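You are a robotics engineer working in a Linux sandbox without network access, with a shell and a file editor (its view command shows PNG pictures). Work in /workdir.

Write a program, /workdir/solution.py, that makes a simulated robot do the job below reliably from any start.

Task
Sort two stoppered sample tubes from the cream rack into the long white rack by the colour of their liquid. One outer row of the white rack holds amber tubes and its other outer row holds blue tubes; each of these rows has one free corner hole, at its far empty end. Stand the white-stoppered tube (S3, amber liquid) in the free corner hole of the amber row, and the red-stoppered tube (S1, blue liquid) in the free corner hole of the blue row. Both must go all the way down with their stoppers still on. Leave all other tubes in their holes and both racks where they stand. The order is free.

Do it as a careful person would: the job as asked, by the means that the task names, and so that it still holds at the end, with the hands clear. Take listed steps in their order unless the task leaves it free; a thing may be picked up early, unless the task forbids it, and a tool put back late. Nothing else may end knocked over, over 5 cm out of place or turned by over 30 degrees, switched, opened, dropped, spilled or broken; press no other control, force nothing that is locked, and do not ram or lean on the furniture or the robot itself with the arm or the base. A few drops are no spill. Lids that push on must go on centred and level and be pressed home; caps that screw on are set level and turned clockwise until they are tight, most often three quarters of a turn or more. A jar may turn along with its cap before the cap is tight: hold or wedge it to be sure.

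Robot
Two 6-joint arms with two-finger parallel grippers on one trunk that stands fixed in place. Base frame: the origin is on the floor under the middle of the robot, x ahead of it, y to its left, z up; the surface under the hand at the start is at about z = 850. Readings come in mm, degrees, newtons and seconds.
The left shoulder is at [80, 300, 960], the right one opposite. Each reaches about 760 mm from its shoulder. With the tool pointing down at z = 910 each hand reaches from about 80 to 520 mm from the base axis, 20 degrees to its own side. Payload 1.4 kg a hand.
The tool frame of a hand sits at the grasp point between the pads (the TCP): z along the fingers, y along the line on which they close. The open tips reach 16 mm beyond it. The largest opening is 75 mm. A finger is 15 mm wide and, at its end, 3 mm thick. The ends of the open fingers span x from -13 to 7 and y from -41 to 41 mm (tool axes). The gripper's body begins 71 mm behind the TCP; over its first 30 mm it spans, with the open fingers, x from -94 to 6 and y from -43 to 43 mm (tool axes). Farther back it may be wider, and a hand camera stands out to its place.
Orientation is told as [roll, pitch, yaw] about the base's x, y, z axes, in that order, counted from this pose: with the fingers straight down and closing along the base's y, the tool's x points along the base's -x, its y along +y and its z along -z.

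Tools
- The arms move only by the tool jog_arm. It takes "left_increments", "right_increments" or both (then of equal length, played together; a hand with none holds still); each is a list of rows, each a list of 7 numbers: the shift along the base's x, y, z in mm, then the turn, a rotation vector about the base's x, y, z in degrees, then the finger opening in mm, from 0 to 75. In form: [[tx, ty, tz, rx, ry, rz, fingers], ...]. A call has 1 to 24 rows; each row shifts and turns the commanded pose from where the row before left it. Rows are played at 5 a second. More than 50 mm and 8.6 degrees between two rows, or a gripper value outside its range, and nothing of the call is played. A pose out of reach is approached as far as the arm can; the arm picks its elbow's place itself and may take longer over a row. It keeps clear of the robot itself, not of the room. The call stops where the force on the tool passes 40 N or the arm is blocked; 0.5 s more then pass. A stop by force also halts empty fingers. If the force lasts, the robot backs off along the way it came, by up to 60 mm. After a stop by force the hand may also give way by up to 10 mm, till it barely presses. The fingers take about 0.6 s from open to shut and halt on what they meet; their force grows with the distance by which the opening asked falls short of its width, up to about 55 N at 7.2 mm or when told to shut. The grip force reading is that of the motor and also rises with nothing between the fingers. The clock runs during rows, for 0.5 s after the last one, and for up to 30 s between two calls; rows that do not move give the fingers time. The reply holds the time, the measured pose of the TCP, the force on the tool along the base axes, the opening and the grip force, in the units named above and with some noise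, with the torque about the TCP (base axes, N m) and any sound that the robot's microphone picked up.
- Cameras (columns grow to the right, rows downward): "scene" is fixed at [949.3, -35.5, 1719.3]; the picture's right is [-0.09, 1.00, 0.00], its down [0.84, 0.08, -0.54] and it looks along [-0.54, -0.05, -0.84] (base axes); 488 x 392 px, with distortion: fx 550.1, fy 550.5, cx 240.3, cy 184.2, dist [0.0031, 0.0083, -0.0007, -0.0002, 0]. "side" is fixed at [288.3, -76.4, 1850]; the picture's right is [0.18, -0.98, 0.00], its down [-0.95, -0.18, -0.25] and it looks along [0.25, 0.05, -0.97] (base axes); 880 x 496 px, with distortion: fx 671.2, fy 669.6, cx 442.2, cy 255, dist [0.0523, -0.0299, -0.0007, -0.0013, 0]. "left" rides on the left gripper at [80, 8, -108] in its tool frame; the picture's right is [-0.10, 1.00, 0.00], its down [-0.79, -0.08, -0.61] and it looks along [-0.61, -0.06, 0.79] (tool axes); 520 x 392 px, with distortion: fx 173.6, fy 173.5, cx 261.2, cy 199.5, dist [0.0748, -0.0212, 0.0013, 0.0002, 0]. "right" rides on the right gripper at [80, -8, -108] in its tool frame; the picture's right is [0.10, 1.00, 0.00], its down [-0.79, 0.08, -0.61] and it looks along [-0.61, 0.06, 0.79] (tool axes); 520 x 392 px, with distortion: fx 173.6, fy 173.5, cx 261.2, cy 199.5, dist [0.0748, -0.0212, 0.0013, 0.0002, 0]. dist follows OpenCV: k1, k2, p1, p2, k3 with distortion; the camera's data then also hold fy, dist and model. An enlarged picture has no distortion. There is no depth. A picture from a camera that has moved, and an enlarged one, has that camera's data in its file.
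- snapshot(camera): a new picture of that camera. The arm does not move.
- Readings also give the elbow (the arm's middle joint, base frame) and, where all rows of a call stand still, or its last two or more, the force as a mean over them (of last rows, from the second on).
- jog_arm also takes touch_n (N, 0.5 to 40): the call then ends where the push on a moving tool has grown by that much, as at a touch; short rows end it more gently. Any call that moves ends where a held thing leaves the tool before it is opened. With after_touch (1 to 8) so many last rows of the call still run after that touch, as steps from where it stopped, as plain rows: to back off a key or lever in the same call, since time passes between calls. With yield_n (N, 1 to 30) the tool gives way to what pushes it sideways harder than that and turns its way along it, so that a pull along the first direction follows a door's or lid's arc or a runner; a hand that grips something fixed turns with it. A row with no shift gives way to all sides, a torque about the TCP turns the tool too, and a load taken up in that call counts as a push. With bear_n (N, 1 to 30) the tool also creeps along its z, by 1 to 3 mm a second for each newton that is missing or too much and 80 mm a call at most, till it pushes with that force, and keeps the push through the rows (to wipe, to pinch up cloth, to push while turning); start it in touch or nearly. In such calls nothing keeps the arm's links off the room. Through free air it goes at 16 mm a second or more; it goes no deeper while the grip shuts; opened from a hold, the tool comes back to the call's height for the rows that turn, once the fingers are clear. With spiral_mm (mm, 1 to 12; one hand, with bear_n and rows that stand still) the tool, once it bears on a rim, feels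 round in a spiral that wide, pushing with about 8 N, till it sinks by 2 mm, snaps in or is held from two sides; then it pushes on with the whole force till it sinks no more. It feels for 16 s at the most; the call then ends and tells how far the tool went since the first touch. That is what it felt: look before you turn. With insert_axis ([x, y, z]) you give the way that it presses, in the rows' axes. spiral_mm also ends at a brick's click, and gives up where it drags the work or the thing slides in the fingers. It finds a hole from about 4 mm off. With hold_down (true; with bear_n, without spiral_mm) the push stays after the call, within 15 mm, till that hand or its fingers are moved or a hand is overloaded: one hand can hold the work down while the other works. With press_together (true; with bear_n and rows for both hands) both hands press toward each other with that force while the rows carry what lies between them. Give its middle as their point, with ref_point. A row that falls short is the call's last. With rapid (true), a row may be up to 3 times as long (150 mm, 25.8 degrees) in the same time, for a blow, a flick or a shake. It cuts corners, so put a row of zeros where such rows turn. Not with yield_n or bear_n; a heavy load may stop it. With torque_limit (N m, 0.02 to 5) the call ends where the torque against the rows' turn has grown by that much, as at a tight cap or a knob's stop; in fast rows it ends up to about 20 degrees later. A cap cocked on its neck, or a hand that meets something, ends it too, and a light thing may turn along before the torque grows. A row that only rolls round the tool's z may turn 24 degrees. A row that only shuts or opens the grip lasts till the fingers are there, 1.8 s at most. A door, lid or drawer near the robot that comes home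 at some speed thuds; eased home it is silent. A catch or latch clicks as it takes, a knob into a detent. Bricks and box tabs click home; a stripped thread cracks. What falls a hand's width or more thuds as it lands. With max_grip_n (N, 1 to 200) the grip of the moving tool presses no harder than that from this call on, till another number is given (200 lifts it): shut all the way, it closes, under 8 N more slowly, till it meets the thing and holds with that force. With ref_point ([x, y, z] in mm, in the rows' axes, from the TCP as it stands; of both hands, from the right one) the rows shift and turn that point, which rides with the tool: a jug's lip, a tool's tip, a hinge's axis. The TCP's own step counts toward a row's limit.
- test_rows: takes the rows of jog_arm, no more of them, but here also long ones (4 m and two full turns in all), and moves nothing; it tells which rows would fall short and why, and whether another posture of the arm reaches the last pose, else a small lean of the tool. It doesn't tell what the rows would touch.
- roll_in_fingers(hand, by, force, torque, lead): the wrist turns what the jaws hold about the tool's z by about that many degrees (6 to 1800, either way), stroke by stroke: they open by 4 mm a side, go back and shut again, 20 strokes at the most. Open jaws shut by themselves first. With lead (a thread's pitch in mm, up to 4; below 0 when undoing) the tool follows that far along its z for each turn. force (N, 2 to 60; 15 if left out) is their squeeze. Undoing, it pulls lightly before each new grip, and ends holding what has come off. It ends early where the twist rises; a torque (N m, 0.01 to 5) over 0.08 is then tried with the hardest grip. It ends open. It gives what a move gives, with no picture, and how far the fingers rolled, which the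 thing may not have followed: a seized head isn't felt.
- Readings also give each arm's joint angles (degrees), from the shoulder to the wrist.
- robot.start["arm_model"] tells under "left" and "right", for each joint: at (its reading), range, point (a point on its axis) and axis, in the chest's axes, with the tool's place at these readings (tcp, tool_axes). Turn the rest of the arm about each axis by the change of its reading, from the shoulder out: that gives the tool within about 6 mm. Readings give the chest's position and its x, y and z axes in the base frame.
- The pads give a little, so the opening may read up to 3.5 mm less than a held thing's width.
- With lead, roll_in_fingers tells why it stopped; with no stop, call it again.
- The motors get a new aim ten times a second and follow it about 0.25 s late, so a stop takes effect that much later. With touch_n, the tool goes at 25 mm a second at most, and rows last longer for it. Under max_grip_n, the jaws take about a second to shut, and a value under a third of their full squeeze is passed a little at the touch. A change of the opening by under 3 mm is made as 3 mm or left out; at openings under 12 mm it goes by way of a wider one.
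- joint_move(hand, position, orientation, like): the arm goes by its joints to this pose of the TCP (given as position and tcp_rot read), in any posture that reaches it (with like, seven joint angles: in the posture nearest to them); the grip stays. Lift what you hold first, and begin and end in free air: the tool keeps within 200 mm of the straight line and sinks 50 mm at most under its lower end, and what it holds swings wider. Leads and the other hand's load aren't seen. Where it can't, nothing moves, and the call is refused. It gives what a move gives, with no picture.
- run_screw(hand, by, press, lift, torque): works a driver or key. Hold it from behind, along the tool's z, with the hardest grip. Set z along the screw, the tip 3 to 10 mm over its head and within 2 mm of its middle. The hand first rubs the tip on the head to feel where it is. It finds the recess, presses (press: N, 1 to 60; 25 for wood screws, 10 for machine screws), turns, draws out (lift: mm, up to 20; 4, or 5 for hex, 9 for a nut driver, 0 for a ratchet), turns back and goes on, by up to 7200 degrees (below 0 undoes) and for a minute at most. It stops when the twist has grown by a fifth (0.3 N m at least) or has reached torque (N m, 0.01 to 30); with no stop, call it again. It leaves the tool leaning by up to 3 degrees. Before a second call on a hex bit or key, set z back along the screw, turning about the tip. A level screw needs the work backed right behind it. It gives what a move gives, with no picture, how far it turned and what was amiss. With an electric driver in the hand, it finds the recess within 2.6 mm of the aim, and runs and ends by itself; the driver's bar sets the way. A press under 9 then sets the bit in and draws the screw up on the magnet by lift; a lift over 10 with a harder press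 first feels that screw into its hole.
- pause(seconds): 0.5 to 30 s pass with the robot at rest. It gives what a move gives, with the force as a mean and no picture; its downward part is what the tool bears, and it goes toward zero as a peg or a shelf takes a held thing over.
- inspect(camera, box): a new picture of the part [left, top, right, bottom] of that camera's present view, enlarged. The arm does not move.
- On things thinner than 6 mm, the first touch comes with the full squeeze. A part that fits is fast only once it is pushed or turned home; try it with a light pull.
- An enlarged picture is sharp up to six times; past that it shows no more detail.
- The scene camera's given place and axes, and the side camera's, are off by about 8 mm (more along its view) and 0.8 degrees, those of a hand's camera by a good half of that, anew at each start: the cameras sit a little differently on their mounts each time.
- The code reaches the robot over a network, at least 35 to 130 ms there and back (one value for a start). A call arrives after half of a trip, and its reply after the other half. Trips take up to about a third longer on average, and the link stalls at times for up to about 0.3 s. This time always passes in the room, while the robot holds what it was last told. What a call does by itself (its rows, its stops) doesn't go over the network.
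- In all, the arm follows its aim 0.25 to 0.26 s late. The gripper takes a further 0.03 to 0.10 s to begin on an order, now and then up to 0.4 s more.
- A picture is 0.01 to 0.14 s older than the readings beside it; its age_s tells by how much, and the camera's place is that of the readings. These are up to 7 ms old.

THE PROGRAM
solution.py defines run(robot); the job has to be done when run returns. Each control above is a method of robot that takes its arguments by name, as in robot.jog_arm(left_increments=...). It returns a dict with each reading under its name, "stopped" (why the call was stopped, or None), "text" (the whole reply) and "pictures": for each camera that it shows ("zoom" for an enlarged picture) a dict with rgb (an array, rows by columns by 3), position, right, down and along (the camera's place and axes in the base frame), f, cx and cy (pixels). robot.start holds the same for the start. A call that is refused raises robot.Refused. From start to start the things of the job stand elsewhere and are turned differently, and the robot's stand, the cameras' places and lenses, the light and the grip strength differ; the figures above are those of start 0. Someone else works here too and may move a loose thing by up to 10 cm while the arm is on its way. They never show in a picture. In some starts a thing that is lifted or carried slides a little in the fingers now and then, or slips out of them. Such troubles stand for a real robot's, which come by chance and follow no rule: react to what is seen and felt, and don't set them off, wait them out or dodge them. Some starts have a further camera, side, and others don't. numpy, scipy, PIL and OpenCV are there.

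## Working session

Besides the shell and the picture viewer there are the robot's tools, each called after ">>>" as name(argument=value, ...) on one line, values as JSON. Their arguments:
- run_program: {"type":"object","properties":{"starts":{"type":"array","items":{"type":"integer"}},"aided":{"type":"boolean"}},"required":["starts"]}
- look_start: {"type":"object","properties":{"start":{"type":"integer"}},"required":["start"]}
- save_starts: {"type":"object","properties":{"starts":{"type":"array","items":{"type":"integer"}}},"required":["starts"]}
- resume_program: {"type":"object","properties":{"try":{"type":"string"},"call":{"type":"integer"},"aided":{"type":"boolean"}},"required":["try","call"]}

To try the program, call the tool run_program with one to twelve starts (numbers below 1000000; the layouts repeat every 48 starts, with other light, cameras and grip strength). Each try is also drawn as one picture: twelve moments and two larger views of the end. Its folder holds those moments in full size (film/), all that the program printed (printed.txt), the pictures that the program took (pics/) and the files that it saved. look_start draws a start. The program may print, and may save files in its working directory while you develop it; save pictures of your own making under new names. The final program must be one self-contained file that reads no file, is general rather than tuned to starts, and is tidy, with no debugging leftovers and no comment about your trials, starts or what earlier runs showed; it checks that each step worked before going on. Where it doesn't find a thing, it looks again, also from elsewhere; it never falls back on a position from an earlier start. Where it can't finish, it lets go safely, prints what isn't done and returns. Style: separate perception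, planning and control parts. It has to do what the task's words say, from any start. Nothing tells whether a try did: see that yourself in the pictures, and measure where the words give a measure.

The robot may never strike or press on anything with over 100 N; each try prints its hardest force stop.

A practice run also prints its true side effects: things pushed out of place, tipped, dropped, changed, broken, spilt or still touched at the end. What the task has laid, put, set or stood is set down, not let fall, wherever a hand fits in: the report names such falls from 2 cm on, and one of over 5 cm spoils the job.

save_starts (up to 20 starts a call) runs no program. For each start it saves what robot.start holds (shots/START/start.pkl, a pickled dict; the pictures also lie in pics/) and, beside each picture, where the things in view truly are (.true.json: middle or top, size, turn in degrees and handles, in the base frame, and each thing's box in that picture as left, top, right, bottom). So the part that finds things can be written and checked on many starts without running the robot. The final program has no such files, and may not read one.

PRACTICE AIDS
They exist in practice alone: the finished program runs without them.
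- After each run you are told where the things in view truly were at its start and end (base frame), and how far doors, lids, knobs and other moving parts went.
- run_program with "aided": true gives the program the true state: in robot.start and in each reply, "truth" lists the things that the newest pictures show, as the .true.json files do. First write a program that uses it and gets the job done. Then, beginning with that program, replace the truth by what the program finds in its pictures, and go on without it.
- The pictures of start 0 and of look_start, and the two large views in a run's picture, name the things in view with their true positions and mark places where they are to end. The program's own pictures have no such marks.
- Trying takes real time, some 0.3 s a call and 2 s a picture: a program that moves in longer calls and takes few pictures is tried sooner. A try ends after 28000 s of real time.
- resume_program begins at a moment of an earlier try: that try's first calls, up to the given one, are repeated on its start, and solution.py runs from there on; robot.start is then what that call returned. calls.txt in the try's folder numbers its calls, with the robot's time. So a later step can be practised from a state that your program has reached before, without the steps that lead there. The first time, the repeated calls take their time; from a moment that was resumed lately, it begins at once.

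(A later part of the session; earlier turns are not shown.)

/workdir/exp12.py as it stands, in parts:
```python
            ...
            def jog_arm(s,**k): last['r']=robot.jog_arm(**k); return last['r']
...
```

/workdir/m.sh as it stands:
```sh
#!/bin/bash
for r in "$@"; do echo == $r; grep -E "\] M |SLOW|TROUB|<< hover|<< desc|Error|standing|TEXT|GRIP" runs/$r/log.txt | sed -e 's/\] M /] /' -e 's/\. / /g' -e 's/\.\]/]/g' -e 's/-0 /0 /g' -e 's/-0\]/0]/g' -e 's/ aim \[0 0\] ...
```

>>> run_program(starts=[3,0,4,6,7,17])

```text
start 3: the program ran to its end; ended at 504 s after 532 calls; force stops 0; side effects: none; picture: runs/048_start3/film.png
truly, at the start (base frame, mm): sample tube middle [533.0, 204.0, 905.0], turned -90.0 degrees; white rack back row hole 15 top [743.0, -156.0, 887.0], turned -90.0 degrees; sample tube middle [533.0, 256.0, 905.0], turned -90.0 degrees; white rack front row hole 1 top [677.0, 56.0, 887.0], turned -90.0 degrees; tube stopper middle [533.0, 256.0, 957.0], turned -90.0 degrees; glass test tube middle [558.0, 229.0, 905.0], turned -90.0 degrees; tube stopper middle [533.0, 204.0, 957.0], turned -90.0 degrees; cream tube rack middle [546.0, 190.0, 881.0], turned -90.0 degrees; glass test tube middle [558.0, 178.0, 905.0], turned -90.0 degrees; blank tube middle [533.0, 126.0, 905.0], turned -90.0 degrees; glass test tube middle [679.0, -156.0, 937.0], turned -90.0 degrees; glass test tube middle [679.0, -141.0, 937.0], turned -90.0 degrees; glass test tube middle [679.0, -126.0, 937.0], turned -90.0 degrees; glass test tube middle [679.0, -111.0, 937.0], turned -90.0 degrees; vortex mixer speed dial middle [578.0, 598.0, 883.0], turned to 0.0 degrees (shut 0.0, open 140.0); glass test tube middle [678.0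, -95.0, 937.0], turned -90.0 degrees
truly, at the end (base frame, mm): sample tube middle [743.0, -157.0, 937.0], turned -125.0 degrees; white rack back row hole 15 top [743.0, -156.0, 887.0], turned -90.0 degrees; sample tube middle [677.0, 57.0, 937.0], turned -120.0 degrees; white rack front row hole 1 top [677.0, 56.0, 887.0], turned -90.0 degrees; vortex mixer speed dial middle [578.0, 598.0, 883.0], turned to 0.0 degrees (shut 0.0, open 140.0); vortex mixer mode dial middle [578.0, 653.0, 883.0], turned to 50.0 degrees (shut 0.0, open 100.0); controller power switch middle [637.0, -594.0, 913.0], turned to -9.0 degrees (shut -9.0, open 9.0); glass test tube middle [679.0, -156.0, 937.0], turned -90.0 degrees; glass test tube middle [679.0, -141.0, 937.0], turned -90.0 degrees; vortex mixer cup middle [677.0, 625.0, 951.0], slid to -0.0 (shut 0.0, open 3.0); glass test tube middle [679.0, -126.0, 937.0], turned -90.0 degrees; tube stopper middle [745.0, -157.0, 989.0], turned -125.0 degrees; glass test tube middle [679.0, -111.0, 937.0], turned -90.0 degrees; vortex mixer middle [665.0, 625.0, 893.0], turned -90.0 degrees; glass test tube middle [678.0, -95.0, 937.0], turned -90.0 degrees; colorimeter filter dial middle [614.0, 784.0, 921.0], turned to 0.0 degrees (shut 0.0, open 110.0)
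truly, parts that move: vortex mixer speed dial turns from 0 (shut) to 140 (open) degrees: 0 at the start, 0 to 0 on the way, 0 at the end; vortex mixer mode dial turns from 0 (shut) to 100 (open) degrees: 50 at the start, 50 to 50 on the way, 50 at the end; vortex mixer cup slides from 0 (shut) to 3 (open) mm: -0 at the start, -0 to -0 on the way, -0 at the end; controller power switch turns from -9 (shut) to 9 (open) degrees: -9 at the start, -9 to -9 on the way, -9 at the end; colorimeter filter dial turns from 0 (shut) to 110 (open) degrees: 0 at the start, 0 to 0 on the way, 0 at the end; colorimeter power switch turns from -9 (shut) to 9 (open) degrees: -9 at the start, -9 to -9 on the way, -9 at the end
the fingers don't close lightly on the glass
S1 (blue, red stopper) is in its hole
S3 (amber, white stopper) is in its hole

start 0: the program ran to its end; ended at 321 s after 320 calls; force stops 0; side effects: none; picture: runs/048_start0/film.png
truly, at the start (base frame, mm): sample tube middle [487.0, 111.0, 905.0], turned -90.0 degrees; white rack back row hole 15 top [697.0, -249.0, 887.0], turned -90.0 degrees; sample tube middle [487.0, 163.0, 905.0], turned -90.0 degrees; white rack front row hole 1 top [631.0, -37.0, 887.0], turned -90.0 degrees; tube stopper middle [487.0, 163.0, 957.0], turned -90.0 degrees; glass test tube middle [512.0, 136.0, 905.0], turned -90.0 degrees; tube stopper middle [487.0, 111.0, 957.0], turned -90.0 degrees; cream tube rack middle [500.0, 97.0, 881.0], turned -90.0 degrees; glass test tube middle [512.0, 85.0, 905.0], turned -90.0 degrees; glass test tube middle [633.0, -249.0, 937.0], turned -90.0 degrees; glass test tube middle [633.0, -234.0, 937.0], turned -90.0 degrees; glass test tube middle [633.0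, -219.0, 937.0], turned -90.0 degrees; glass test tube middle [633.0, -204.0, 937.0], turned -90.0 degrees; glass test tube middle [632.0, -188.0, 937.0], turned -90.0 degrees; glass test tube middle [632.0, -173.0, 937.0], turned -90.0 degrees; glass test tube middle [632.0, -158.0, 937.0], turned -90.0 degrees
truly, at the end (base frame, mm): sample tube middle [697.0, -249.0, 937.0], turned -129.0 degrees; white rack back row hole 15 top [697.0, -249.0, 887.0], turned -90.0 degrees; sample tube middle [631.0, -36.0, 937.0], turned -112.0 degrees; white rack front row hole 1 top [631.0, -37.0, 887.0], turned -90.0 degrees; glass test tube middle [633.0, -249.0, 937.0], turned -90.0 degrees; tube stopper middle [696.0, -248.0, 989.0], turned -129.0 degrees; glass test tube middle [633.0, -234.0, 937.0], turned -90.0 degrees; glass test tube middle [633.0, -219.0, 937.0], turned -90.0 degrees; glass test tube middle [633.0, -204.0, 937.0], turned -90.0 degrees; glass test tube middle [632.0, -188.0, 937.0], turned -90.0 degrees; glass test tube middle [632.0, -173.0, 937.0], turned -90.0 degrees; glass test tube middle [632.0, -158.0, 937.0], turned -90.0 degrees; vortex mixer speed dial middle [628.0, 548.0, 883.0], turned to 0.0 degrees (shut 0.0, open 140.0); vortex mixer mode dial middle [628.0, 603.0, 883.0], turned to 50.0 degrees (shut 0.0, open 100.0); glass test tube middle [697.0, -142.0, 937.0], turned -90.0 degrees; white test tube rack middle [664.0, -134.0, 908.0], turned -90.0 degrees
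truly, parts that move: vortex mixer speed dial turns from 0 (shut) to 140 (open) degrees: 0 at the start, 0 to 0 on the way, 0 at the end; vortex mixer mode dial turns from 0 (shut) to 100 (open) degrees: 50 at the start, 50 to 50 on the way, 50 at the end; vortex mixer cup slides from 0 (shut) to 3 (open) mm: -0 at the start, -0 to -0 on the way, -0 at the end; colorimeter filter dial turns from 0 (shut) to 110 (open) degrees: 0 at the start, 0 to 0 on the way, 0 at the end
S1 (blue, red stopper) is in its hole
S3 (amber, white stopper) is in its hole

start 4: the program ran to its end; ended at 296 s after 279 calls; force stops 0; side effects: none; picture: runs/048_start4/film.png
truly, at the start (base frame, mm): sample tube middle [437.0, 77.0, 905.0], turned -90.0 degrees; white rack back row hole 15 top [647.0, -283.0, 887.0], turned -90.0 degrees; sample tube middle [437.0, 129.0, 905.0], turned -90.0 degrees; white rack front row hole 1 top [581.0, -71.0, 887.0], turned -90.0 degrees; tube stopper middle [437.0, 129.0, 957.0], turned -90.0 degrees; glass test tube middle [583.0, -283.0, 937.0], turned -90.0 degrees; glass test tube middle [583.0, -268.0, 937.0], turned -90.0 degrees; glass test tube middle [583.0, -253.0, 937.0], turned -90.0 degrees; glass test tube middle [583.0, -238.0, 937.0], turned -90.0 degrees; glass test tube middle [582.0, -222.0, 937.0], turned -90.0 degrees; glass test tube middle [462.0, 102.0, 905.0], turned -90.0 degrees; glass test tube middle [582.0, -207.0, 937.0], turned -90.0 degrees; glass test tube middle [582.0, -192.0, 937.0], turned -90.0 degrees; tube stopper middle [437.0, 77.0, 957.0], turned -90.0 degrees; cream tube rack middle [450.0, 63.0, 881.0], turned -90.0 degrees; white test tube rack middle [614.0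, -168.0, 908.0], turned -90.0 degrees
truly, at the end (base frame, mm): sample tube middle [646.0, -284.0, 937.0], turned -126.0 degrees; white rack back row hole 15 top [647.0, -283.0, 887.0], turned -90.0 degrees; sample tube middle [581.0, -70.0, 937.0], turned -117.0 degrees; white rack front row hole 1 top [581.0, -71.0, 887.0], turned -90.0 degrees; tube stopper middle [646.0, -284.0, 989.0], turned -126.0 degrees; glass test tube middle [583.0, -283.0, 937.0], turned -90.0 degrees; glass test tube middle [583.0, -268.0, 937.0], turned -90.0 degrees; glass test tube middle [583.0, -253.0, 937.0], turned -90.0 degrees; glass test tube middle [583.0, -238.0, 937.0], turned -90.0 degrees; glass test tube middle [582.0, -222.0, 937.0], turned -90.0 degrees; glass test tube middle [582.0, -207.0, 937.0], turned -90.0 degrees; glass test tube middle [582.0, -192.0, 937.0], turned -90.0 degrees; vortex mixer speed dial middle [578.0, 648.0, 883.0], turned to 0.0 degrees (shut 0.0, open 140.0); controller power switch middle [637.0, -544.0, 913.0], turned to -9.0 degrees (shut -9.0, open 9.0); glass test tube middle [647.0, -176.0, 937.0], turned -90.0 degrees; vortex mixer mode dial middle [578.0, 703.0, 883.0], turned to 50.0 degrees (shut 0.0, open 100.0)
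truly, parts that move: vortex mixer speed dial turns from 0 (shut) to 140 (open) degrees: 0 at the start, 0 to 0 on the way, 0 at the end; controller power switch turns from -9 (shut) to 9 (open) degrees: -9 at the start, -9 to -9 on the way, -9 at the end; vortex mixer mode dial turns from 0 (shut) to 100 (open) degrees: 50 at the start, 50 to 50 on the way, 50 at the end
S1 (blue, red stopper) is in its hole
S3 (amber, white stopper) is in its hole

start 6: the program ran to its end; ended at 348 s after 335 calls; force stops 0; side effects: none; picture: runs/048_start6/film.png
truly, at the start (base frame, mm): sample tube middle [437.0, 277.0, 905.0], turned -90.0 degrees; white rack back row hole 15 top [647.0, -83.0, 887.0], turned -90.0 degrees; sample tube middle [437.0, 329.0, 905.0], turned -90.0 degrees; white rack front row hole 1 top [581.0, 129.0, 887.0], turned -90.0 degrees; cream tube rack middle [450.0, 263.0, 881.0], turned -90.0 degrees; tube stopper middle [437.0, 277.0, 957.0], turned -90.0 degrees; tube stopper middle [437.0, 329.0, 957.0], turned -90.0 degrees; glass test tube middle [462.0, 302.0, 905.0], turned -90.0 degrees; glass test tube middle [462.0, 251.0, 905.0], turned -90.0 degrees; blank tube middle [437.0, 199.0, 905.0], turned -90.0 degrees; glass test tube middle [583.0, -83.0, 937.0], turned -90.0 degrees; glass test tube middle [583.0, -68.0, 937.0], turned -90.0 degrees; glass test tube middle [583.0, -53.0, 937.0], turned -90.0 degrees; glass test tube middle [583.0, -38.0, 937.0], turned -90.0 degrees; glass test tube middle [582.0, -22.0, 937.0], turned -90.0 degrees; glass test tube middle [582.0, -7.0, 937.0], turned -90.0 degrees
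truly, at the end (base frame, mm): sample tube middle [646.0, -84.0, 937.0], turned -126.0 degrees; white rack back row hole 15 top [647.0, -83.0, 887.0], turned -90.0 degrees; sample tube middle [582.0, 129.0, 937.0], turned -116.0 degrees; white rack front row hole 1 top [581.0, 129.0, 887.0], turned -90.0 degrees; vortex mixer speed dial middle [578.0, 548.0, 883.0], turned to 0.0 degrees (shut 0.0, open 140.0); vortex mixer mode dial middle [578.0, 603.0, 883.0], turned to 50.0 degrees (shut 0.0, open 100.0); vortex mixer cup middle [677.0, 575.0, 951.0], slid to -0.0 (shut 0.0, open 3.0); colorimeter filter dial middle [614.0, 734.0, 921.0], turned to 0.0 degrees (shut 0.0, open 110.0); colorimeter power switch middle [579.0, 730.0, 881.0], turned to -9.0 degrees (shut -9.0, open 9.0); glass test tube middle [465.0, 301.0, 905.0], turned -90.0 degrees; tube stopper middle [645.0, -84.0, 989.0], turned -126.0 degrees; glass test tube middle [583.0, -83.0, 937.0], turned -90.0 degrees; vortex mixer middle [665.0, 575.0, 893.0], turned -90.0 degrees; glass test tube middle [583.0, -68.0, 937.0], turned -90.0 degrees; colorimeter read button middle [610.0, 789.0, 912.0], slid to -0.0 (shut 0.0, open 2.0); controller power switch middle [637.0, -644.0, 913.0], turned to -9.0 degrees (shut -9.0, open 9.0)
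truly, parts that move: vortex mixer speed dial turns from 0 (shut) to 140 (open) degrees: 0 at the start, 0 to 0 on the way, 0 at the end; vortex mixer mode dial turns from 0 (shut) to 100 (open) degrees: 50 at the start, 50 to 50 on the way, 50 at the end; vortex mixer cup slides from 0 (shut) to 3 (open) mm: -0 at the start, -0 to -0 on the way, -0 at the end; colorimeter filter dial turns from 0 (shut) to 110 (open) degrees: 0 at the start, 0 to 0 on the way, 0 at the end; colorimeter power switch turns from -9 (shut) to 9 (open) degrees: -9 at the start, -9 to -9 on the way, -9 at the end; colorimeter read button slides from 0 (shut) to 2 (open) mm: -0 at the start, -0 to -0 on the way, -0 at the end; controller power switch turns from -9 (shut) to 9 (open) degrees: -9 at the start, -9 to -9 on the way, -9 at the end
S1 (blue, red stopper) is in its hole
S3 (amber, white stopper) is in its hole

start 7: the program ran to its end; ended at 560 s after 533 calls; force stops 0; side effects: none; picture: runs/048_start7/film.png
truly, at the start (base frame, mm): sample tube middle [437.0, 405.0, 905.0], turned -90.0 degrees; white rack back row hole 15 top [647.0, 45.0, 887.0], turned -90.0 degrees; sample tube middle [437.0, 457.0, 905.0], turned -90.0 degrees; white rack front row hole 1 top [581.0, 257.0, 887.0], turned -90.0 degrees; tube stopper middle [437.0, 457.0, 957.0], turned -90.0 degrees; glass test tube middle [462.0, 430.0, 905.0], turned -90.0 degrees; tube stopper middle [437.0, 405.0, 957.0], turned -90.0 degrees; cream tube rack middle [450.0, 391.0, 881.0], turned -90.0 degrees; controller power switch middle [637.0, -544.0, 913.0], turned to -9.0 degrees (shut -9.0, open 9.0); glass test tube middle [462.0, 379.0, 905.0], turned -90.0 degrees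; blank tube middle [437.0, 327.0, 905.0], turned -90.0 degrees; vortex mixer speed dial middle [578.0, 648.0, 883.0], turned to 0.0 degrees (shut 0.0, open 140.0); controller test button middle [635.0, -609.0, 909.0], slid to -0.0 (shut 0.0, open 2.0); vortex mixer mode dial middle [578.0, 703.0, 883.0], turned to 50.0 degrees (shut 0.0, open 100.0); glass test tube middle [583.0, 45.0, 937.0], turned -90.0 degrees; glass test tube middle [583.0, 60.0, 937.0], turned -90.0 degrees
truly, at the end (base frame, mm): sample tube middle [646.0, 45.0, 937.0], turned -131.0 degrees; white rack back row hole 15 top [647.0, 45.0, 887.0], turned -90.0 degrees; sample tube middle [582.0, 256.0, 937.0], turned -108.0 degrees; white rack front row hole 1 top [581.0, 257.0, 887.0], turned -90.0 degrees; glass test tube middle [461.0, 432.0, 905.0], turned -90.0 degrees; glass test tube middle [462.0, 380.0, 905.0], turned -90.0 degrees; cream tube rack middle [449.0, 392.0, 881.0], turned -90.0 degrees; vortex mixer speed dial middle [578.0, 648.0, 883.0], turned to 0.0 degrees (shut 0.0, open 140.0); blank tube middle [436.0, 328.0, 905.0], turned -90.0 degrees; controller power switch middle [637.0, -544.0, 913.0], turned to -9.0 degrees (shut -9.0, open 9.0); vortex mixer mode dial middle [578.0, 703.0, 883.0], turned to 50.0 degrees (shut 0.0, open 100.0); vortex mixer cup middle [677.0, 675.0, 951.0], slid to -0.0 (shut 0.0, open 3.0); controller test button middle [635.0, -609.0, 909.0], slid to -0.0 (shut 0.0, open 2.0); vortex mixer middle [665.0, 675.0, 893.0], turned -90.0 degrees; tube stopper middle [583.0, 256.0, 989.0], turned -108.0 degrees; controller reset button middle [633.0, -654.0, 909.0], slid to -0.0 (shut 0.0, open 2.0)
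truly, parts that move: controller power switch turns from -9 (shut) to 9 (open) degrees: -9 at the start, -9 to -9 on the way, -9 at the end; vortex mixer speed dial turns from 0 (shut) to 140 (open) degrees: 0 at the start, 0 to 0 on the way, 0 at the end; controller test button slides from 0 (shut) to 2 (open) mm: -0 at the start, -0 to -0 on the way, -0 at the end; vortex mixer mode dial turns from 0 (shut) to 100 (open) degrees: 50 at the start, 50 to 50 on the way, 50 at the end; vortex mixer cup slides from 0 (shut) to 3 (open) mm: -0 at the start, -0 to -0 on the way, -0 at the end; colorimeter power switch turns from -9 (shut) to 9 (open) degrees: -9 at the start, -9 to -9 on the way, -9 at the end; controller reset button slides from 0 (shut) to 2 (open) mm: -0 at the start, -0 to -0 on the way, -0 at the end
the fingers don't close lightly on the glass
the fingers don't close lightly on the glass
S1 (blue, red stopper) is in its hole
S3 (amber, white stopper) is in its hole

start 17: the program ran to its end; ended at 456 s after 444 calls; force stops 0; side effects: none; picture: runs/048_start17/film.png
truly, at the start (base frame, mm): sample tube middle [504.0, 104.0, 905.0], turned -90.0 degrees; white rack back row hole 15 top [714.0, -256.0, 887.0], turned -90.0 degrees; sample tube middle [504.0, 156.0, 905.0], turned -90.0 degrees; white rack front row hole 1 top [648.0, -44.0, 887.0], turned -90.0 degrees; tube stopper middle [504.0, 156.0, 957.0], turned -90.0 degrees; glass test tube middle [529.0, 129.0, 905.0], turned -90.0 degrees; tube stopper middle [504.0, 104.0, 957.0], turned -90.0 degrees; cream tube rack middle [517.0, 90.0, 881.0], turned -90.0 degrees; glass test tube middle [529.0, 78.0, 905.0], turned -90.0 degrees; glass test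 tube middle [650.0, -256.0, 937.0], turned -90.0 degrees; vortex mixer speed dial middle [578.0, 498.0, 883.0], turned to 0.0 degrees (shut 0.0, open 140.0); glass test tube middle [650.0, -241.0, 937.0], turned -90.0 degrees; glass test tube middle [650.0, -226.0, 937.0], turned -90.0 degrees; glass test tube middle [650.0, -211.0, 937.0], turned -90.0 degrees; glass test tube middle [649.0, -195.0, 937.0], turned -90.0 degrees; glass test tube middle [649.0, -180.0, 937.0], turned -90.0 degrees
truly, at the end (base frame, mm): sample tube middle [713.0, -256.0, 937.0], turned -119.0 degrees; white rack back row hole 15 top [713.0, -256.0, 887.0], turned -90.0 degrees; sample tube middle [648.0, -43.0, 937.0], turned -84.0 degrees; white rack front row hole 1 top [648.0, -44.0, 887.0], turned -90.0 degrees; vortex mixer mode dial middle [578.0, 553.0, 883.0], turned to 50.0 degrees (shut 0.0, open 100.0); glass test tube middle [649.0, -256.0, 937.0], turned -90.0 degrees; glass test tube middle [649.0, -241.0, 937.0], turned -90.0 degrees; vortex mixer speed dial middle [578.0, 498.0, 883.0], turned to 0.0 degrees (shut 0.0, open 140.0); tube stopper middle [712.0, -256.0, 989.0], turned -119.0 degrees; glass test tube middle [649.0, -226.0, 937.0], turned -90.0 degrees; glass test tube middle [649.0, -211.0, 937.0], turned -90.0 degrees; glass test tube middle [649.0, -195.0, 937.0], turned -90.0 degrees; vortex mixer cup middle [677.0, 525.0, 951.0], slid to -0.0 (shut 0.0, open 3.0); glass test tube middle [649.0, -180.0, 937.0], turned -90.0 degrees; glass test tube middle [649.0, -165.0, 937.0], turned -90.0 degrees; vortex mixer middle [665.0, 525.0, 893.0], turned -90.0 degrees
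truly, parts that move: vortex mixer speed dial turns from 0 (shut) to 140 (open) degrees: 0 at the start, 0 to 0 on the way, 0 at the end; vortex mixer cup slides from 0 (shut) to 3 (open) mm: -0 at the start, -0 to -0 on the way, -0 at the end; vortex mixer mode dial turns from 0 (shut) to 100 (open) degrees: 50 at the start, 50 to 50 on the way, 50 at the end; colorimeter filter dial turns from 0 (shut) to 110 (open) degrees: 0 at the start, 0 to 0 on the way, 0 at the end
the fingers don't close lightly on the glass
S1 (blue, red stopper) is in its hole
S3 (amber, white stopper) is in its hole
```

```bash
cd /workdir; cp -r src src_048; for s in 3 0 4 6 7 17; do echo "== $s"; grep -E "GRIP|TROUB|TEXT|SLOW|real|standing|<< desc|>> pick" runs/048_start$s/log.txt | sed -e 's/^\[\([0-9]*\)\] GRIP//' -e 's/<< descend/D/' -e 's/>> pick/\nP/'| cut -c1-100 | tr '\n' ';' ; echo; done
```

```text
== 3
[27] ;P; 11.5 17.9; 11.5 20.1; 11.5 20.8; 12.0 7.3;[238] D False;[317] D True;[329] D True;[329] D True;[335] standing [0. 0.1 0.4];[340] ;P; 11.5 18.1; 11.3 18.1; 11.3 19.9; 11.3 19.3; 11.3 19.7; 11.3 19.5; 11.0 18.9;[373] TROUBLE the fingers don't close lightly on the glass None;[394] ;P; 11.8 8.1;[483] D True;[519] D True;[523] D True;[529] standing [0. -0.1 1.4];[532] real 1033;
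== 0
[28] ;P; 11.2 22.8; 11.2 22.9; 11.2 22.6; 11.2 22.4; 11.6 6.0;[126] D True;[166] D True;[174] D True;[180] standing [-0. -0. 0.5];[185] ;P; 11.8 7.5;[267] D True;[307] D True;[311] D True;[317] standing [-0.1 0.2 0.7];[320] real 655;
== 4
[28] ;P; 11.4 20.4; 11.4 20.7; 11.4 22.0; 11.8 6.8;[113] D True;[137] D True;[137] D True;[143] standing [0.1 0. 0.2];[148] ;P; 11.8 18.4; 12.2 7.6;[230] D True;[262] D True;[270] D True;[276] standing [-0.1 -0.1 0.3];[279] real 598;
== 6
[29] ;P; 12.0 5.7; 12.0 5.5; 12.0 5.6; 11.7 5.5;[116] D True;[156] D True;[168] D True;[174] standing [0. 0.3 1.];[178] ;P; 11.4 20.2; 11.2 19.8; 11.7 7.7;[286] D True;[318] D True;[326] D True;[332] standing [0. -0.1 -0.3];[335] real 704;
== 7
[27] ;P; 11.2 21.4; 11.2 20.8; 11.2 19.9; 11.2 21.2; 11.2 20.9; 11.2 21.3; 11.2 21.0;[60] TROUBLE the fingers don't close lightly on the glass None;[80] ;P; 11.6 6.3; 11.6 5.3; 11.2 19.0; 11.2 20.6; 11.6 6.6;[244] D True;[284] D True;[292] D True;[298] standing [-0. -0.1 1.3];[302] ;P; 11.6 6.1; 11.2 23.1; 11.6 6.7; 11.2 20.8; 11.2 21.1; 11.2 22.2; 11.2 21.6;[335] TROUBLE the fingers don't close lightly on the glass None;[355] ;P; 11.6 6.5; 11.6 6.1; 11.2 21.0; 11.6 6.3;[480] D True;[516] D True;[524] D True;[530] standing [0. 0.1 0.4];[533] real 1029;
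== 17
[30] ;P; 11.2 17.0; 11.2 19.8; 11.2 20.1; 11.2 19.8; 11.2 19.9; 11.2 20.8; 11.2 20.3;[63] TROUBLE the fingers don't close lightly on the glass None;[87] ;P; 11.5 10.8;[176] D True;[208] D True;[220] D True;[226] standing [0.1 0.1 1.6];[231] ;P; 12.0 8.0;[274] TROUBLE the right camera doesn't see the white rack where it should be [0.12, 0.06, 0.08];[327] D True;[427] D True;[435] D True;[441] standing [-0.1 0.1 0.3];[444] real 910;
```

```bash
cd /workdir && grep -n "GRIP" runs/048_start7/log.txt | head -3; grep -n "GRIP" runs/048_start17/log.txt | head -3; sed -n 38,44p runs/048_start7/calls.txt | cut -c1-100; grep "pick" -A3 runs/048_start17/log.txt | head -4 | cut -c1-80
cat > solution.py <<'EOF'
def run(robot):
    f=open('log.txt','w')
    def rows(o,n): return {'left_increments':[[0,0,0,0,0,0,float(o)]]*n}
    for lim in (7.9,6.5,5.0,3.5):
        out=[]
        for o in (30,29.4,28.8,28.2,27.6,27,26,24,22,20,18,16):
            robot.jog_arm(**rows(o,2))
            r=robot.jog_arm(**rows(0,9),max_grip_n=lim)
            out.append(f"{r['left_finger_force']:.0f}")
        print(lim,' '.join(out),file=f,flush=True)
EOF
```

```text
25:[40] GRIP 11.2 21.4
27:[43] GRIP 11.2 20.8
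29:[46] GRIP 11.2 19.9
25:[43] GRIP 11.2 17.0
27:[46] GRIP 11.2 19.8
29:[49] GRIP 11.2 20.1
38 66.5 s jog_arm
39 66.6 s inspect
40 70.5 s jog_arm
41 71.7 s jog_arm
42 71.7 s inspect
43 75.6 s jog_arm
44 76.8 s jog_arm
[30] >> pick
[32] r cream [0.74] grip pt [0.5 -9.5 153.4] pitch 69.8 lead [-0.5 1.1 -9.5] w 4
[34] r cream [0.93] grip pt [0.3 2. 126.8] pitch 70.3 lead [-1.5 1.4 -10.4] w 44
[36] r cream [0.88] grip pt [-1. 1.6 104.9] pitch 70.7 lead [1. -1.4 -9.9] w 30.
```

```bash
cd /workdir && grep "\[39\]" runs/048_start7/log.txt | cut -c1-40; sed -i "s/'left_increments'/SIDE+'_increments'/; s/r\['left_finger_force'\]/r[SIDE+'_finger_force']/" solution.py && sed -i '1i SIDE="left"' solution.py && cat solution.py
```

```text
[39] l cream [0.86] grip pt [0.4 -0.2 74
SIDE="left"
def run(robot):
    f=open('log.txt','w')
    def rows(o,n): return {SIDE+'_increments':[[0,0,0,0,0,0,float(o)]]*n}
    for lim in (7.9,6.5,5.0,3.5):
        out=[]
        for o in (30,29.4,28.8,28.2,27.6,27,26,24,22,20,18,16):
            robot.jog_arm(**rows(o,2))
            r=robot.jog_arm(**rows(0,9),max_grip_n=lim)
            out.append(f"{r[SIDE+'_finger_force']:.0f}")
        print(lim,' '.join(out),file=f,flush=True)
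```

>>> resume_program(try="048_start7", call=39)

```text
start 7: the program ran to its end; ended at 284 s after 96 calls; force stops 0; side effects: sample is still touched; picture: runs/049_start7/film.png
truly, at the start (base frame, mm): sample tube middle [437.0, 405.0, 905.0], turned -90.0 degrees; white rack back row hole 15 top [647.0, 45.0, 887.0], turned -90.0 degrees; sample tube middle [437.0, 457.0, 905.0], turned -90.0 degrees; white rack front row hole 1 top [581.0, 257.0, 887.0], turned -90.0 degrees; tube stopper middle [437.0, 457.0, 957.0], turned -90.0 degrees; glass test tube middle [462.0, 430.0, 905.0], turned -90.0 degrees; tube stopper middle [437.0, 405.0, 957.0], turned -90.0 degrees; cream tube rack middle [450.0, 391.0, 881.0], turned -90.0 degrees; controller power switch middle [637.0, -544.0, 913.0], turned to -9.0 degrees (shut -9.0, open 9.0); glass test tube middle [462.0, 379.0, 905.0], turned -90.0 degrees; blank tube middle [437.0, 327.0, 905.0], turned -90.0 degrees; vortex mixer speed dial middle [578.0, 648.0, 883.0], turned to 0.0 degrees (shut 0.0, open 140.0); controller test button middle [635.0, -609.0, 909.0], slid to -0.0 (shut 0.0, open 2.0); vortex mixer mode dial middle [578.0, 703.0, 883.0], turned to 50.0 degrees (shut 0.0, open 100.0); glass test tube middle [583.0, 45.0, 937.0], turned -90.0 degrees; glass test tube middle [583.0, 60.0, 937.0], turned -90.0 degrees
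truly, at the end (base frame, mm): sample tube middle [437.0, 405.0, 905.0], turned -90.0 degrees; white rack back row hole 15 top [647.0, 45.0, 887.0], turned -90.0 degrees; sample tube middle [438.0, 457.0, 905.0], turned -89.0 degrees; white rack front row hole 1 top [581.0, 257.0, 887.0], turned -90.0 degrees; tube stopper middle [441.0, 458.0, 957.0], turned -89.0 degrees; tube stopper middle [437.0, 406.0, 957.0], turned -90.0 degrees; glass test tube middle [462.0, 431.0, 905.0], turned -90.0 degrees; cream tube rack middle [450.0, 392.0, 881.0], turned -90.0 degrees; glass test tube middle [462.0, 379.0, 905.0], turned -90.0 degrees; blank tube middle [437.0, 327.0, 905.0], turned -90.0 degrees; vortex mixer speed dial middle [578.0, 648.0, 883.0], turned to 0.0 degrees (shut 0.0, open 140.0); glass test tube middle [647.0, 258.0, 937.0], turned -90.0 degrees; vortex mixer mode dial middle [578.0, 703.0, 883.0], turned to 50.0 degrees (shut 0.0, open 100.0); glass test tube middle [647.0, 243.0, 937.0], turned -90.0 degrees; glass test tube middle [647.0, 228.0, 937.0], turned -90.0 degrees; glass test tube middle [647.0, 212.0, 937.0], turned -90.0 degrees
truly, parts that move: controller power switch turns from -9 (shut) to 9 (open) degrees: -9 at the start, -9 to -9 on the way, -9 at the end; vortex mixer speed dial turns from 0 (shut) to 140 (open) degrees: 0 at the start, 0 to 0 on the way, 0 at the end; controller test button slides from 0 (shut) to 2 (open) mm: -0 at the start, -0 to -0 on the way, -0 at the end; vortex mixer mode dial turns from 0 (shut) to 100 (open) degrees: 50 at the start, 50 to 50 on the way, 50 at the end; vortex mixer cup slides from 0 (shut) to 3 (open) mm: -0 at the start, -0 to -0 on the way, -0 at the end; colorimeter power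 switch turns from -9 (shut) to 9 (open) degrees: -9 at the start, -9 to -9 on the way, -9 at the end
```

```bash
cd /workdir && cat runs/049_start7/log.txt
```

```text
7.9 21 8 11 6 20 6 5 5 19 20 22 7
6.5 6 6 6 6 20 20 7 20 6 19 21 17
5.0 21 3 5 7 20 21 8 20 17 7 19 18
3.5 3 5 4 6 19 3 6 6 7 6 20 17
```

```bash
cd /workdir && for s in 3 0 4 6 7 17; do echo "== $s"; grep -A1 ">> place" runs/048_start$s/log.txt | grep tube | cut -c1-100; done; ./m.sh 048_start3 | sed -n 5,62p | sed 's/ sp [0-9]*//'
```

```text
== 3
[69]  tube [81.] 0.64 moved tip [-0.5 -0.1 -0.] top [-1.3 -0.3 -0.]
[428]  tube [75.] 0.53 moved tip [-1.1 0.3 0.4] top [3.4 -0.2 0.3]
== 0
[73]  tube [78.] 0.83 moved tip [1. -0.1 0.4] top [-0.5 0.3 0.4]
[222]  tube [82.] 0.6 moved tip [-0.5 0.3 -0.2] top [2. -0.1 -0.2]
== 4
[68]  tube [78.] 0.71 moved tip [2.4 -0.8 0.4] top [-0.9 0.7 0.4]
[185]  tube [81.] 0.5 moved tip [2.5 -0. 0.6] top [-1.2 -0.4 0.5]
== 6
[71]  tube [77.] 0.74 moved tip [3.1 0.2 -2.4] top [2.6 -0.3 -2.4]
[233]  tube [80.] 0.58 moved tip [3.3 -0.1 0.2] top [2.6 0.2 0.2]
== 7
[127]  tube [79.] 0.87 moved tip [-0.5 0.4 -0.1] top [1.4 -0.3 -0.1]
[419]  tube [80.] 0.54 moved tip [2.6 0.8 -4.6] top [2.2 0.1 -4.6]
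== 17
[121]  tube [78.] 0.74 moved tip [4.3 1.2 -2.4] top [1. -0.4 -2.5]
[267]  tube [80.] 0.5 moved tip [-1. 0.1 -2.] top [-0.8 -0.2 -2.]
49 GRIP 12.0 7.3
86 -6.0 g dz -5.5 z 19.9 off [-1.1 -0.6] g [-0.6 -0.8] tip [-1.1 -0.6] in [-9.3 1.1 84.2] [79 89] [84 77]
90 -6.0 g dz -5.4 z 14.6 off [0.4 -0.6] g [0.2 -0.4] tip [0.5 -0.6] in [-9.2 1.1 84.4] [83 88] [83 78]
94 -6.0 g dz -6.6 z 7.7 off [0.7 1.1] g [0.4 1.1] tip [0.7 1.1] in [-9.2 1.1 84.4] [83 90] [80 78]
98 -3.6 g dz -3.6 z 4.8 off [0.2 0.2] g [0.1 0.2] tip [0.2 0.2] in [-8.9 1 84.3] [81 87] [78 78]
102 -2.4 g dz -2.8 z 1.8 off [0.4 0.6] g [0.2 0.5] tip [0.4 0.6] in [-8.8 1.1 84.4] [85 89] [79 77]
102 << hover None
106 -3.4 g dz -2.9 z -1.3 off [-0.2 -0.1] g [-0.4 -0.1] tip [-0.4 -0.1] in [-8.7 1 84.3] [76 89] [80 76]
110 -2.2 g dz -5.9 z -7.1 off [-0.5 -0.1] g [-0.6 -0.1] tip [-0.8 0] in [-8.7 0.9 84.4] [85 92] [78 77]
114 -2.2 g dz -0.6 z -7.3 off [-0.4 0] g [-0.5 0] tip [-0.7 0] in [-8.8 1 84.5] [85 92] [78 77]
118 -2.1 - dz -0.0 z -7.4 off [-0.5 0] g [-0.5 0] tip [-0.8 0] in [-8.8 1 84.5] [85 92] [79 77]
122 7.3 - dz 2.8 z -5.2 off [-0.2 0.1] g [-0.4 0.2] tip [-0.3 0.1] aim [0.3 0] in [-9 1 84.5] [86 92] [79 78]
126 -2.2 g dz -0.5 z -5.1 off [-0.5 0.1] g [-0.5 0] tip [-0.8 0] aim [0.3 0] in [-8.6 0.9 84.4] [84 92] [79 78]
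130 -2.2 - dz 0.1 z -5.0 off [-0.1 0] g [-0.3 0.1] tip [-0.2 0] aim [0.3 0] in [-9 1 84.5] [87 92] [80 77]
134 7.4 - dz 4.2 z -1.3 off [-1 0.4] g [-0.9 0.4] tip [-1.2 0.3] aim [0.5 -0.2] in [-9 1 84.4] [79 87] [80 77]
138 -2.2 g dz 0.1 z -0.5 off [-0.6 -1.2] g [-0.7 -1] tip [-0.8 -1.2] aim [0.5 -0.2] in [-8.9 1 84.3] [77 88] [79 76]
142 -2.3 - dz 1.3 z 0.7 off [0.5 -0.8] g [-0.1 -0.3] tip [0.6 -0.8] aim [0.5 -0.2] in [-8.9 1 84.5] [83 91] [81 77]
146 -2.9 - dz -4.4 z -3.8 off [0.7 -0.8] g [0 -0.3] tip [0.6 -0.9] aim [0.5 -0.2] in [-8.7 0.9 84.6] [85 91] [80 77]
150 -2.2 g dz -2.9 z -6.5 off [0.4 0.3] g [0 0.4] tip [0.2 0.3] aim [0.5 -0.2] in [-8.7 0.9 84.5] [85 92] [79 77]
154 -2.2 g dz -0.5 z -7.0 off [0.9 0.2] g [0.4 0.3] tip [0.7 0.3] aim [0.5 -0.2] in [-8.7 0.9 84.5] [84 91] [79 77]
158 -2.2 - dz 0.0 z -7.3 off [1.1 0.4] g [0.6 0.5] tip [0.8 0.4] aim [0.5 -0.2] in [-8.7 0.9 84.5] [83 91] [79 77]
162 7.4 - dz 2.4 z -5.3 off [0 0.1] g [-0.3 0.2] tip [-0.5 0.2] aim [0.4 -0.4] in [-8.3 0.9 84.5] [78 92] [79 77]
166 -2.2 g dz -0.1 z -4.8 off [0.8 -0.8] g [0.3 -0.5] tip [0.4 -0.7] aim [0.4 -0.4] in [-8.8 0.9 84.5] [82 91] [80 77]
170 -2.2 - dz -0.0 z -4.9 off [0.8 -0.5] g [0.3 -0.2] tip [0.4 -0.4] aim [0.4 -0.4] in [-8.9 0.9 84.5] [85 93] [80 77]
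174 7.4 - dz 2.4 z -2.7 off [0.2 0.1] g [-0.1 0.3] tip [-0.1 0.1] aim [0.2 0.6] in [-9 1 84.4] [82 88] [81 77]
178 -2.2 g dz 0.9 z -1.7 off [0.3 1.6] g [0.2 1.7] tip [0 1.7] aim [0.2 0.6] in [-8.9 1 84.5] [80 87] [80 77]
182 -2.2 - dz -1.3 z -3.1 off [1.3 1.5] g [0.9 1.7] tip [0.9 1.7] aim [0.2 0.6] in [-9 1 84.4] [79 90] [80 77]
186 0.0 g dz -1.2 z -4.3 off [-0.3 1] g [-0.4 1.2] tip [-0.8 1.1] aim [0.2 0.6] in [-9 1 84.5] [86 92] [80 77]
190 -2.2 g dz -1.0 z -4.7 off [0.8 0.6] g [0.5 0.9] tip [0.3 0.8] aim [0.2 0.6] in [-8.7 1 84.4] [85 90] [79 77]
194 -2.2 - dz -0.2 z -5.1 off [0.8 0.8] g [0.5 1.1] tip [0.4 0.9] aim [0.2 0.6] in [-8.9 1 84.5] [85 91] [79 77]
198 7.4 - dz 3.6 z -1.6 off [0 0.9] g [-0.1 1.2] tip [-0.5 1] aim [0.1 0.6] in [-8.9 1 84.5] [77 88] [80 77]
202 -2.2 g dz -2.6 z -3.8 off [1.2 1.3] g [0.8 1.7] tip [0.8 1.3] aim [0.1 0.6] in [-8.8 1 84.6] [83 87] [80 77]
206 0.0 g dz 0.2 z -4.0 off [0.4 1.1] g [0.2 1.6] tip [0 1.1] aim [0.1 0.6] in [-8.7 1 84.5] [82 90] [80 77]
210 -2.2 g dz -2.3 z -6.1 off [-0.5 0.9] g [-0.3 1.2] tip [-0.9 0.9] aim [0.1 0.6] in [-8.9 1 84.5] [83 93] [79 77]
214 -2.2 g dz 0.0 z -6.1 off [-0.5 0.8] g [-0.3 1.1] tip [-1 0.8] aim [0.1 0.6] in [-8.9 1 84.4] [83 93] [79 77]
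218 -2.2 - dz 0.2 z -6.3 off [0.2 0.8] g [0.1 1.1] tip [-0.2 0.8] aim [0.1 0.6] in [-9 1 84.4] [84 92] [79 77]
222 7.4 - dz 2.5 z -3.9 off [-0.1 1.3] g [-0.2 1.4] tip [-0.5 1.2] aim [0.2 -0.4] in [-9.1 1 84.4] [83 90] [80 77]
226 0.0 g dz 1.9 z -1.8 off [-0.1 1.1] g [-0.1 1.2] tip [-0.5 1.1] aim [0.2 -0.4] in [-9 1 84.4] [75 88] [80 77]
230 0.0 g dz -1.3 z -2.9 off [0.4 1.8] g [0.4 1.4] tip [-0.2 1.9] aim [0.2 -0.4] in [-8.9 1 84.5] [78 87] [80 77]
234 -2.2 g dz -0.6 z -3.6 off [0.5 1.1] g [0.5 0.9] tip [0 1.1] aim [0.2 -0.4] in [-9 1 84.5] [79 90] [81 77]
238 -2.2 - dz -0.4 z -4.3 off [1.3 1.2] g [1.1 1.1] tip [0.8 1.2] aim [0.2 -0.4] in [-9.1 1 84.4] [82 90] [81 77]
238 << descend False
242 6.0 g dz 1.9 z -3.0 off [0.4 0.8] g [0.2 0.9] tip [-0.2 0.8] in [-8.9 1 84.5] [80 88] [81 77]
246 6.0 g dz 3.0 z 0.5 off [-0.8 1.3] g [-0.3 1.3] tip [-0.8 1.4] in [-8.7 1 84.3] [78 88] [80 77]
250 6.0 g dz 9.4 z 10.3 off [1.3 2.5] g [1.4 2.5] tip [1.2 2.5] in [-8.8 1 84.3] [82 88] [82 79]
254 12.0 g dz 9.6 z 20.1 off [-0.3 1.1] g [0.1 1.3] tip [-0.4 1.1] in [-9.1 1 84.2] [76 84] [85 78]
261 -6.0 g dz -1.5 z 17.9 off [0.1 1.6] g [0.2 1.9] tip [0.1 1.6] in [-9.3 1.1 84.3] [79 87] [85 78]
265 -6.0 g dz -8.8 z 9.8 off [0.9 3.1] g [1.4 2.8] tip [0.9 3.1] in [-9.2 1.1 84.2] [78 90] [81 78]
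269 -1.1 g dz -0.1 z 8.9 off [2.4 4.2] g [2 4.4] tip [2.4 4.2] in [-9.1 1.1 84.4] [85 90] [80 79]
273 -0.9 g dz -1.7 z 6.8 off [-1.3 3.9] g [0.2 3] tip [-1.4 3.9] in [-9 1 84.3] [53 78] [45 79]
277 -0.2 g dz -1.3 z 5.3 off [0.2 2.7] g [1.1 2.1] tip [0.1 2.8] in [-9 0.9 84.1] [42 81] [48 79]
281 0.2 g dz 1.5 z 7.2 off [1.2 1.2] g [1.5 0.7] tip [1.2 1.2] in [-9.2 1 84.1] [49 81] [47 77]
285 -0.4 g dz -0.9 z 6.4 off [1.5 1] g [1.7 1.2] tip [1.5 1] in [-9.4 1 84] [66 83] [78 76]
289 -0.1 g dz -1.7 z 4.6 off [1.5 0.5] g [0.9 1] tip [1.6 0.5] in [-9.4 1.1 84] [72 89] [79 76]
293 0.4 g dz -0.2 z 5.5 off [-0.6 -0.5] g [-0.7 -0.1] tip [-0.6 -0.5] in [-9.3 1.1 84] [72 92] [79 76]
297 -2.7 g dz -2.7 z 2.8 off [0 0] g [-0.5 0.3] tip [0 0] in [-9.3 1.1 84.1] [78 91] [78 76]
297 << hover None
301 -3.8 g dz -2.2 z 0.7 off [-0.8 -0.8] g [-0.9 -0.3] tip [-0.8 -0.8] in [-9.3 1.1 84.1] [77 88] [77 75]
```

```bash
cd /workdir && ./m.sh 048_start17 | awk '$1>=315' | sed -e 's/ sp [0-9]*//' -e 's/ in \[[^]]*\]//' -e 's/ g \[[^]]*\] tip/ tip/' | head -34;  ./m.sh 048_start7 | awk '$1>=135 && $1<250' | sed -e 's/ sp [0-9]*//' -e 's/ in \[[^]]*\]//' -e 's/ g \[[^]]*\] tip/ tip/' | cut -c1-75
```

```text
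== 048_start17
315 -2.2 g dz -2.5 z -4.9 off [0.1 -0.8] tip [-0.3 -0.8] [61 91] [62 88]
319 0.0 g dz 0.9 z -4.4 off [0 0.3] tip [-0.5 0.3] [68 89] [64 88]
323 -2.2 g dz -1.1 z -5.2 off [-0.1 0.3] tip [-0.6 0.4] [62 88] [66 88]
327 -2.2 g dz -3.0 z -8.4 off [-0.7 0.4] tip [-1.3 0.5] [60 88] [67 88]
327 << descend True
331 -6.0 g dz -7.6 z -16.1 off [-0.8 -0.2] tip [-1.4 -0.2] [53 93] [50 87]
335 -6.0 g dz -6.0 z -22.2 off [0.5 1.1] tip [-0.1 1.1] [53 93] [44 88]
339 -6.0 g dz -6.8 z -28.9 off [-0.2 0.8] tip [-0.8 0.8] [49 97] [31 89]
343 -4.8 g dz -4.3 z -33.2 off [0.6 -1.3] tip [0 -1.5] [64 80] [38 90]
347 -2.9 g dz -2.2 z -35.5 off [0.6 0.7] tip [0.1 0.5] [49 91] [52 90]
351 0.0 g dz 0.5 z -35.3 off [0.6 0.7] tip [0.2 0.5] [49 92] [34 90]
355 -2.2 g dz -2.2 z -37.4 off [0.9 0.2] tip [0.7 0] [51 95] [58 90]
359 0.0 g dz 0.6 z -37.0 off [0.8 0.5] tip [0.7 0.3] [50 95] [58 90]
363 -2.2 g dz -1.4 z -38.1 off [1 0.6] tip [1 0.4] [38 93] [59 90]
367 -2.2 g dz 0.3 z -37.8 off [1.2 0.1] tip [1.3 0] [47 94] [56 89]
371 -2.2 - dz -2.3 z -40.0 off [0.9 0.2] tip [1.2 0] [40 77] [64 90]
375 -2.2 g dz -1.1 z -41.0 off [1.4 0.8] tip [1.9 0.5] [37 92] [63 90]
379 -2.2 g dz -0.4 z -40.9 off [1.9 0.4] tip [2.5 0.1] [35 92] [59 90]
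383 -2.2 - dz 0.1 z -40.9 off [2.3 0.9] tip [2.9 0.6] [31 91] [59 89]
387 7.4 - dz 1.0 z -40.2 off [1.3 0.4] tip [2 0.1] aim [0.7 0.3] [36 92] [40 90]
391 -2.2 g dz -0.5 z -40.8 off [0.5 0.5] tip [1.3 0.2] aim [0.7 0.3] [40 91] [63 90]
395 -2.2 - dz -0.2 z -40.9 off [0.6 0.5] tip [1.4 0.2] aim [0.7 0.3] [39 92] [65 91]
399 7.4 - dz 1.2 z -40.1 off [-1.5 0.5] tip [-0.6 0.2] aim [0.9 0] [54 92] [37 89]
403 -2.2 g dz -0.9 z -40.9 off [-1.4 0.2] tip [-0.4 -0.1] aim [0.9 0] [50 91] [66 89]
407 -2.2 g dz -0.5 z -41.2 off [-0.4 0.3] tip [0.8 0] aim [0.9 0] [49 91] [66 90]
411 -2.1 - dz -0.3 z -41.1 off [0.7 0.4] tip [2 0.1] aim [0.9 0] [44 91] [64 90]
415 7.3 - dz 2.0 z -39.4 off [0.1 0.3] tip [1.5 0] aim [1 -0.2] [38 88] [36 90]
419 0.0 g dz -0.4 z -39.9 off [0.4 0.3] tip [1.9 0] aim [1 -0.2] [48 93] [63 90]
423 0.0 g dz 0.0 z -39.9 off [0.6 0.2] tip [2.2 -0.1] aim [1 -0.2] [45 93] [64 90]
427 -2.2 g dz -4.0 z -43.9 off [0.3 0] tip [1.9 -0.3] aim [1 -0.2] [45 95] [67 90]
427 << descend True
431 -6.0 g dz -5.8 z -49.9 off [0.3 0] tip [1.9 -0.3] aim [1 -0.2] [41 94] [73 92]
435 -3.3 g dz -2.7 z -52.3 off [0.9 0.2] tip [2.6 0] aim [1 -0.2] [40 97] [80 92]
144 -6.0 g dz -5.5 z 15.8 off [0.1 0.7] tip [0.1 0.7] [81 88] [92 83]
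148 -6.0 g dz -5.4 z 10.6 off [0.8 -0.1] tip [0.7 -0.1] [81 91] [92 82]
152 -4.8 g dz -6.7 z 3.9 off [0.8 -0.2] tip [0.8 -0.2] [78 90] [90 81]
156 -2.0 g dz -1.2 z 2.4 off [0.5 0.4] tip [0.5 0.4] [79 93] [89 81]
156 << hover None
160 -3.6 g dz -2.4 z 0.4 off [0.4 -0.8] tip [0.3 -0.8] [79 89] [89 81]
164 -2.7 g dz -4.8 z -4.5 off [-1.3 -0.5] tip [-1.3 -0.5] [83 94] [88 85]
168 0.0 g dz 0.3 z -4.3 off [-1 -1] tip [-0.9 -1] [83 93] [87 85]
172 0.0 g dz -0.9 z -5.4 off [-0.9 -0.8] tip [-0.8 -0.8] [84 93] [87 86]
176 -2.2 g dz -0.5 z -5.7 off [0.1 -0.2] tip [0.2 -0.1] [83 95] [87 86]
180 -2.2 - dz -0.3 z -6.1 off [0.9 -0.9] tip [0.8 -0.8] [81 94] [86 85]
184 7.4 - dz 5.1 z -1.5 off [0.1 -1] tip [-0.1 -0.9] aim [0 -0.1] [75 90] [
188 -2.2 g dz -2.9 z -3.6 off [-0.6 -1.2] tip [-0.9 -1] aim [0 -0.1] [84 92
192 0.0 g dz -1.2 z -4.4 off [-0.2 -1.3] tip [-0.6 -1.2] aim [0 -0.1] [80 9
196 0.0 g dz 1.9 z -3.7 off [0.2 -1.4] tip [-0.2 -1.2] aim [0 -0.1] [81 92]
200 -2.2 g dz -0.4 z -3.6 off [1.8 -1.5] tip [1.2 -1.2] aim [0 -0.1] [80 92
204 -2.2 - dz -0.4 z -3.7 off [2.3 -1.5] tip [1.4 -1.2] aim [0 -0.1] [81 91
208 -2.2 - dz -0.9 z -4.5 off [2.7 -1.4] tip [1.3 -0.9] aim [0 -0.1] [81 92
212 9.6 - dz 4.1 z -1.5 off [-0.5 -1.2] tip [-2.3 -0.7] aim [0.1 0] [80 89]
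216 -2.2 g dz -2.3 z -3.1 off [0.2 -1.3] tip [-1.9 -0.8] aim [0.1 0] [80 91
220 0.0 g dz 0.8 z -2.9 off [0.3 -0.9] tip [-1.9 -0.4] aim [0.1 0] [78 91] 
224 0.0 g dz 0.3 z -2.8 off [0.2 -0.9] tip [-2.1 -0.6] aim [0.1 0] [79 90] 
228 -2.2 g dz -1.2 z -2.9 off [0.9 -1.4] tip [-1.3 -1.1] aim [0.1 0] [78 92
232 -2.2 - dz -0.7 z -3.7 off [1.4 -1.5] tip [-0.9 -1.2] aim [0.1 0] [81 92
236 -2.2 g dz -1.7 z -5.4 off [1 -1] tip [-1.2 -0.7] aim [0.1 0] [81 96] [8
240 -2.2 g dz -0.5 z -6.0 off [1.1 -1] tip [-1 -0.7] aim [0.1 0] [80 96] [8
244 -2.2 - dz -4.2 z -10.0 off [0.9 -1] tip [-1.2 -0.7] aim [0.1 0] [83 94]
244 << descend True
248 -6.0 g dz -5.3 z -15.3 off [0.5 -1.2] tip [-1.5 -0.9] aim [0.1 0] [79 8
```

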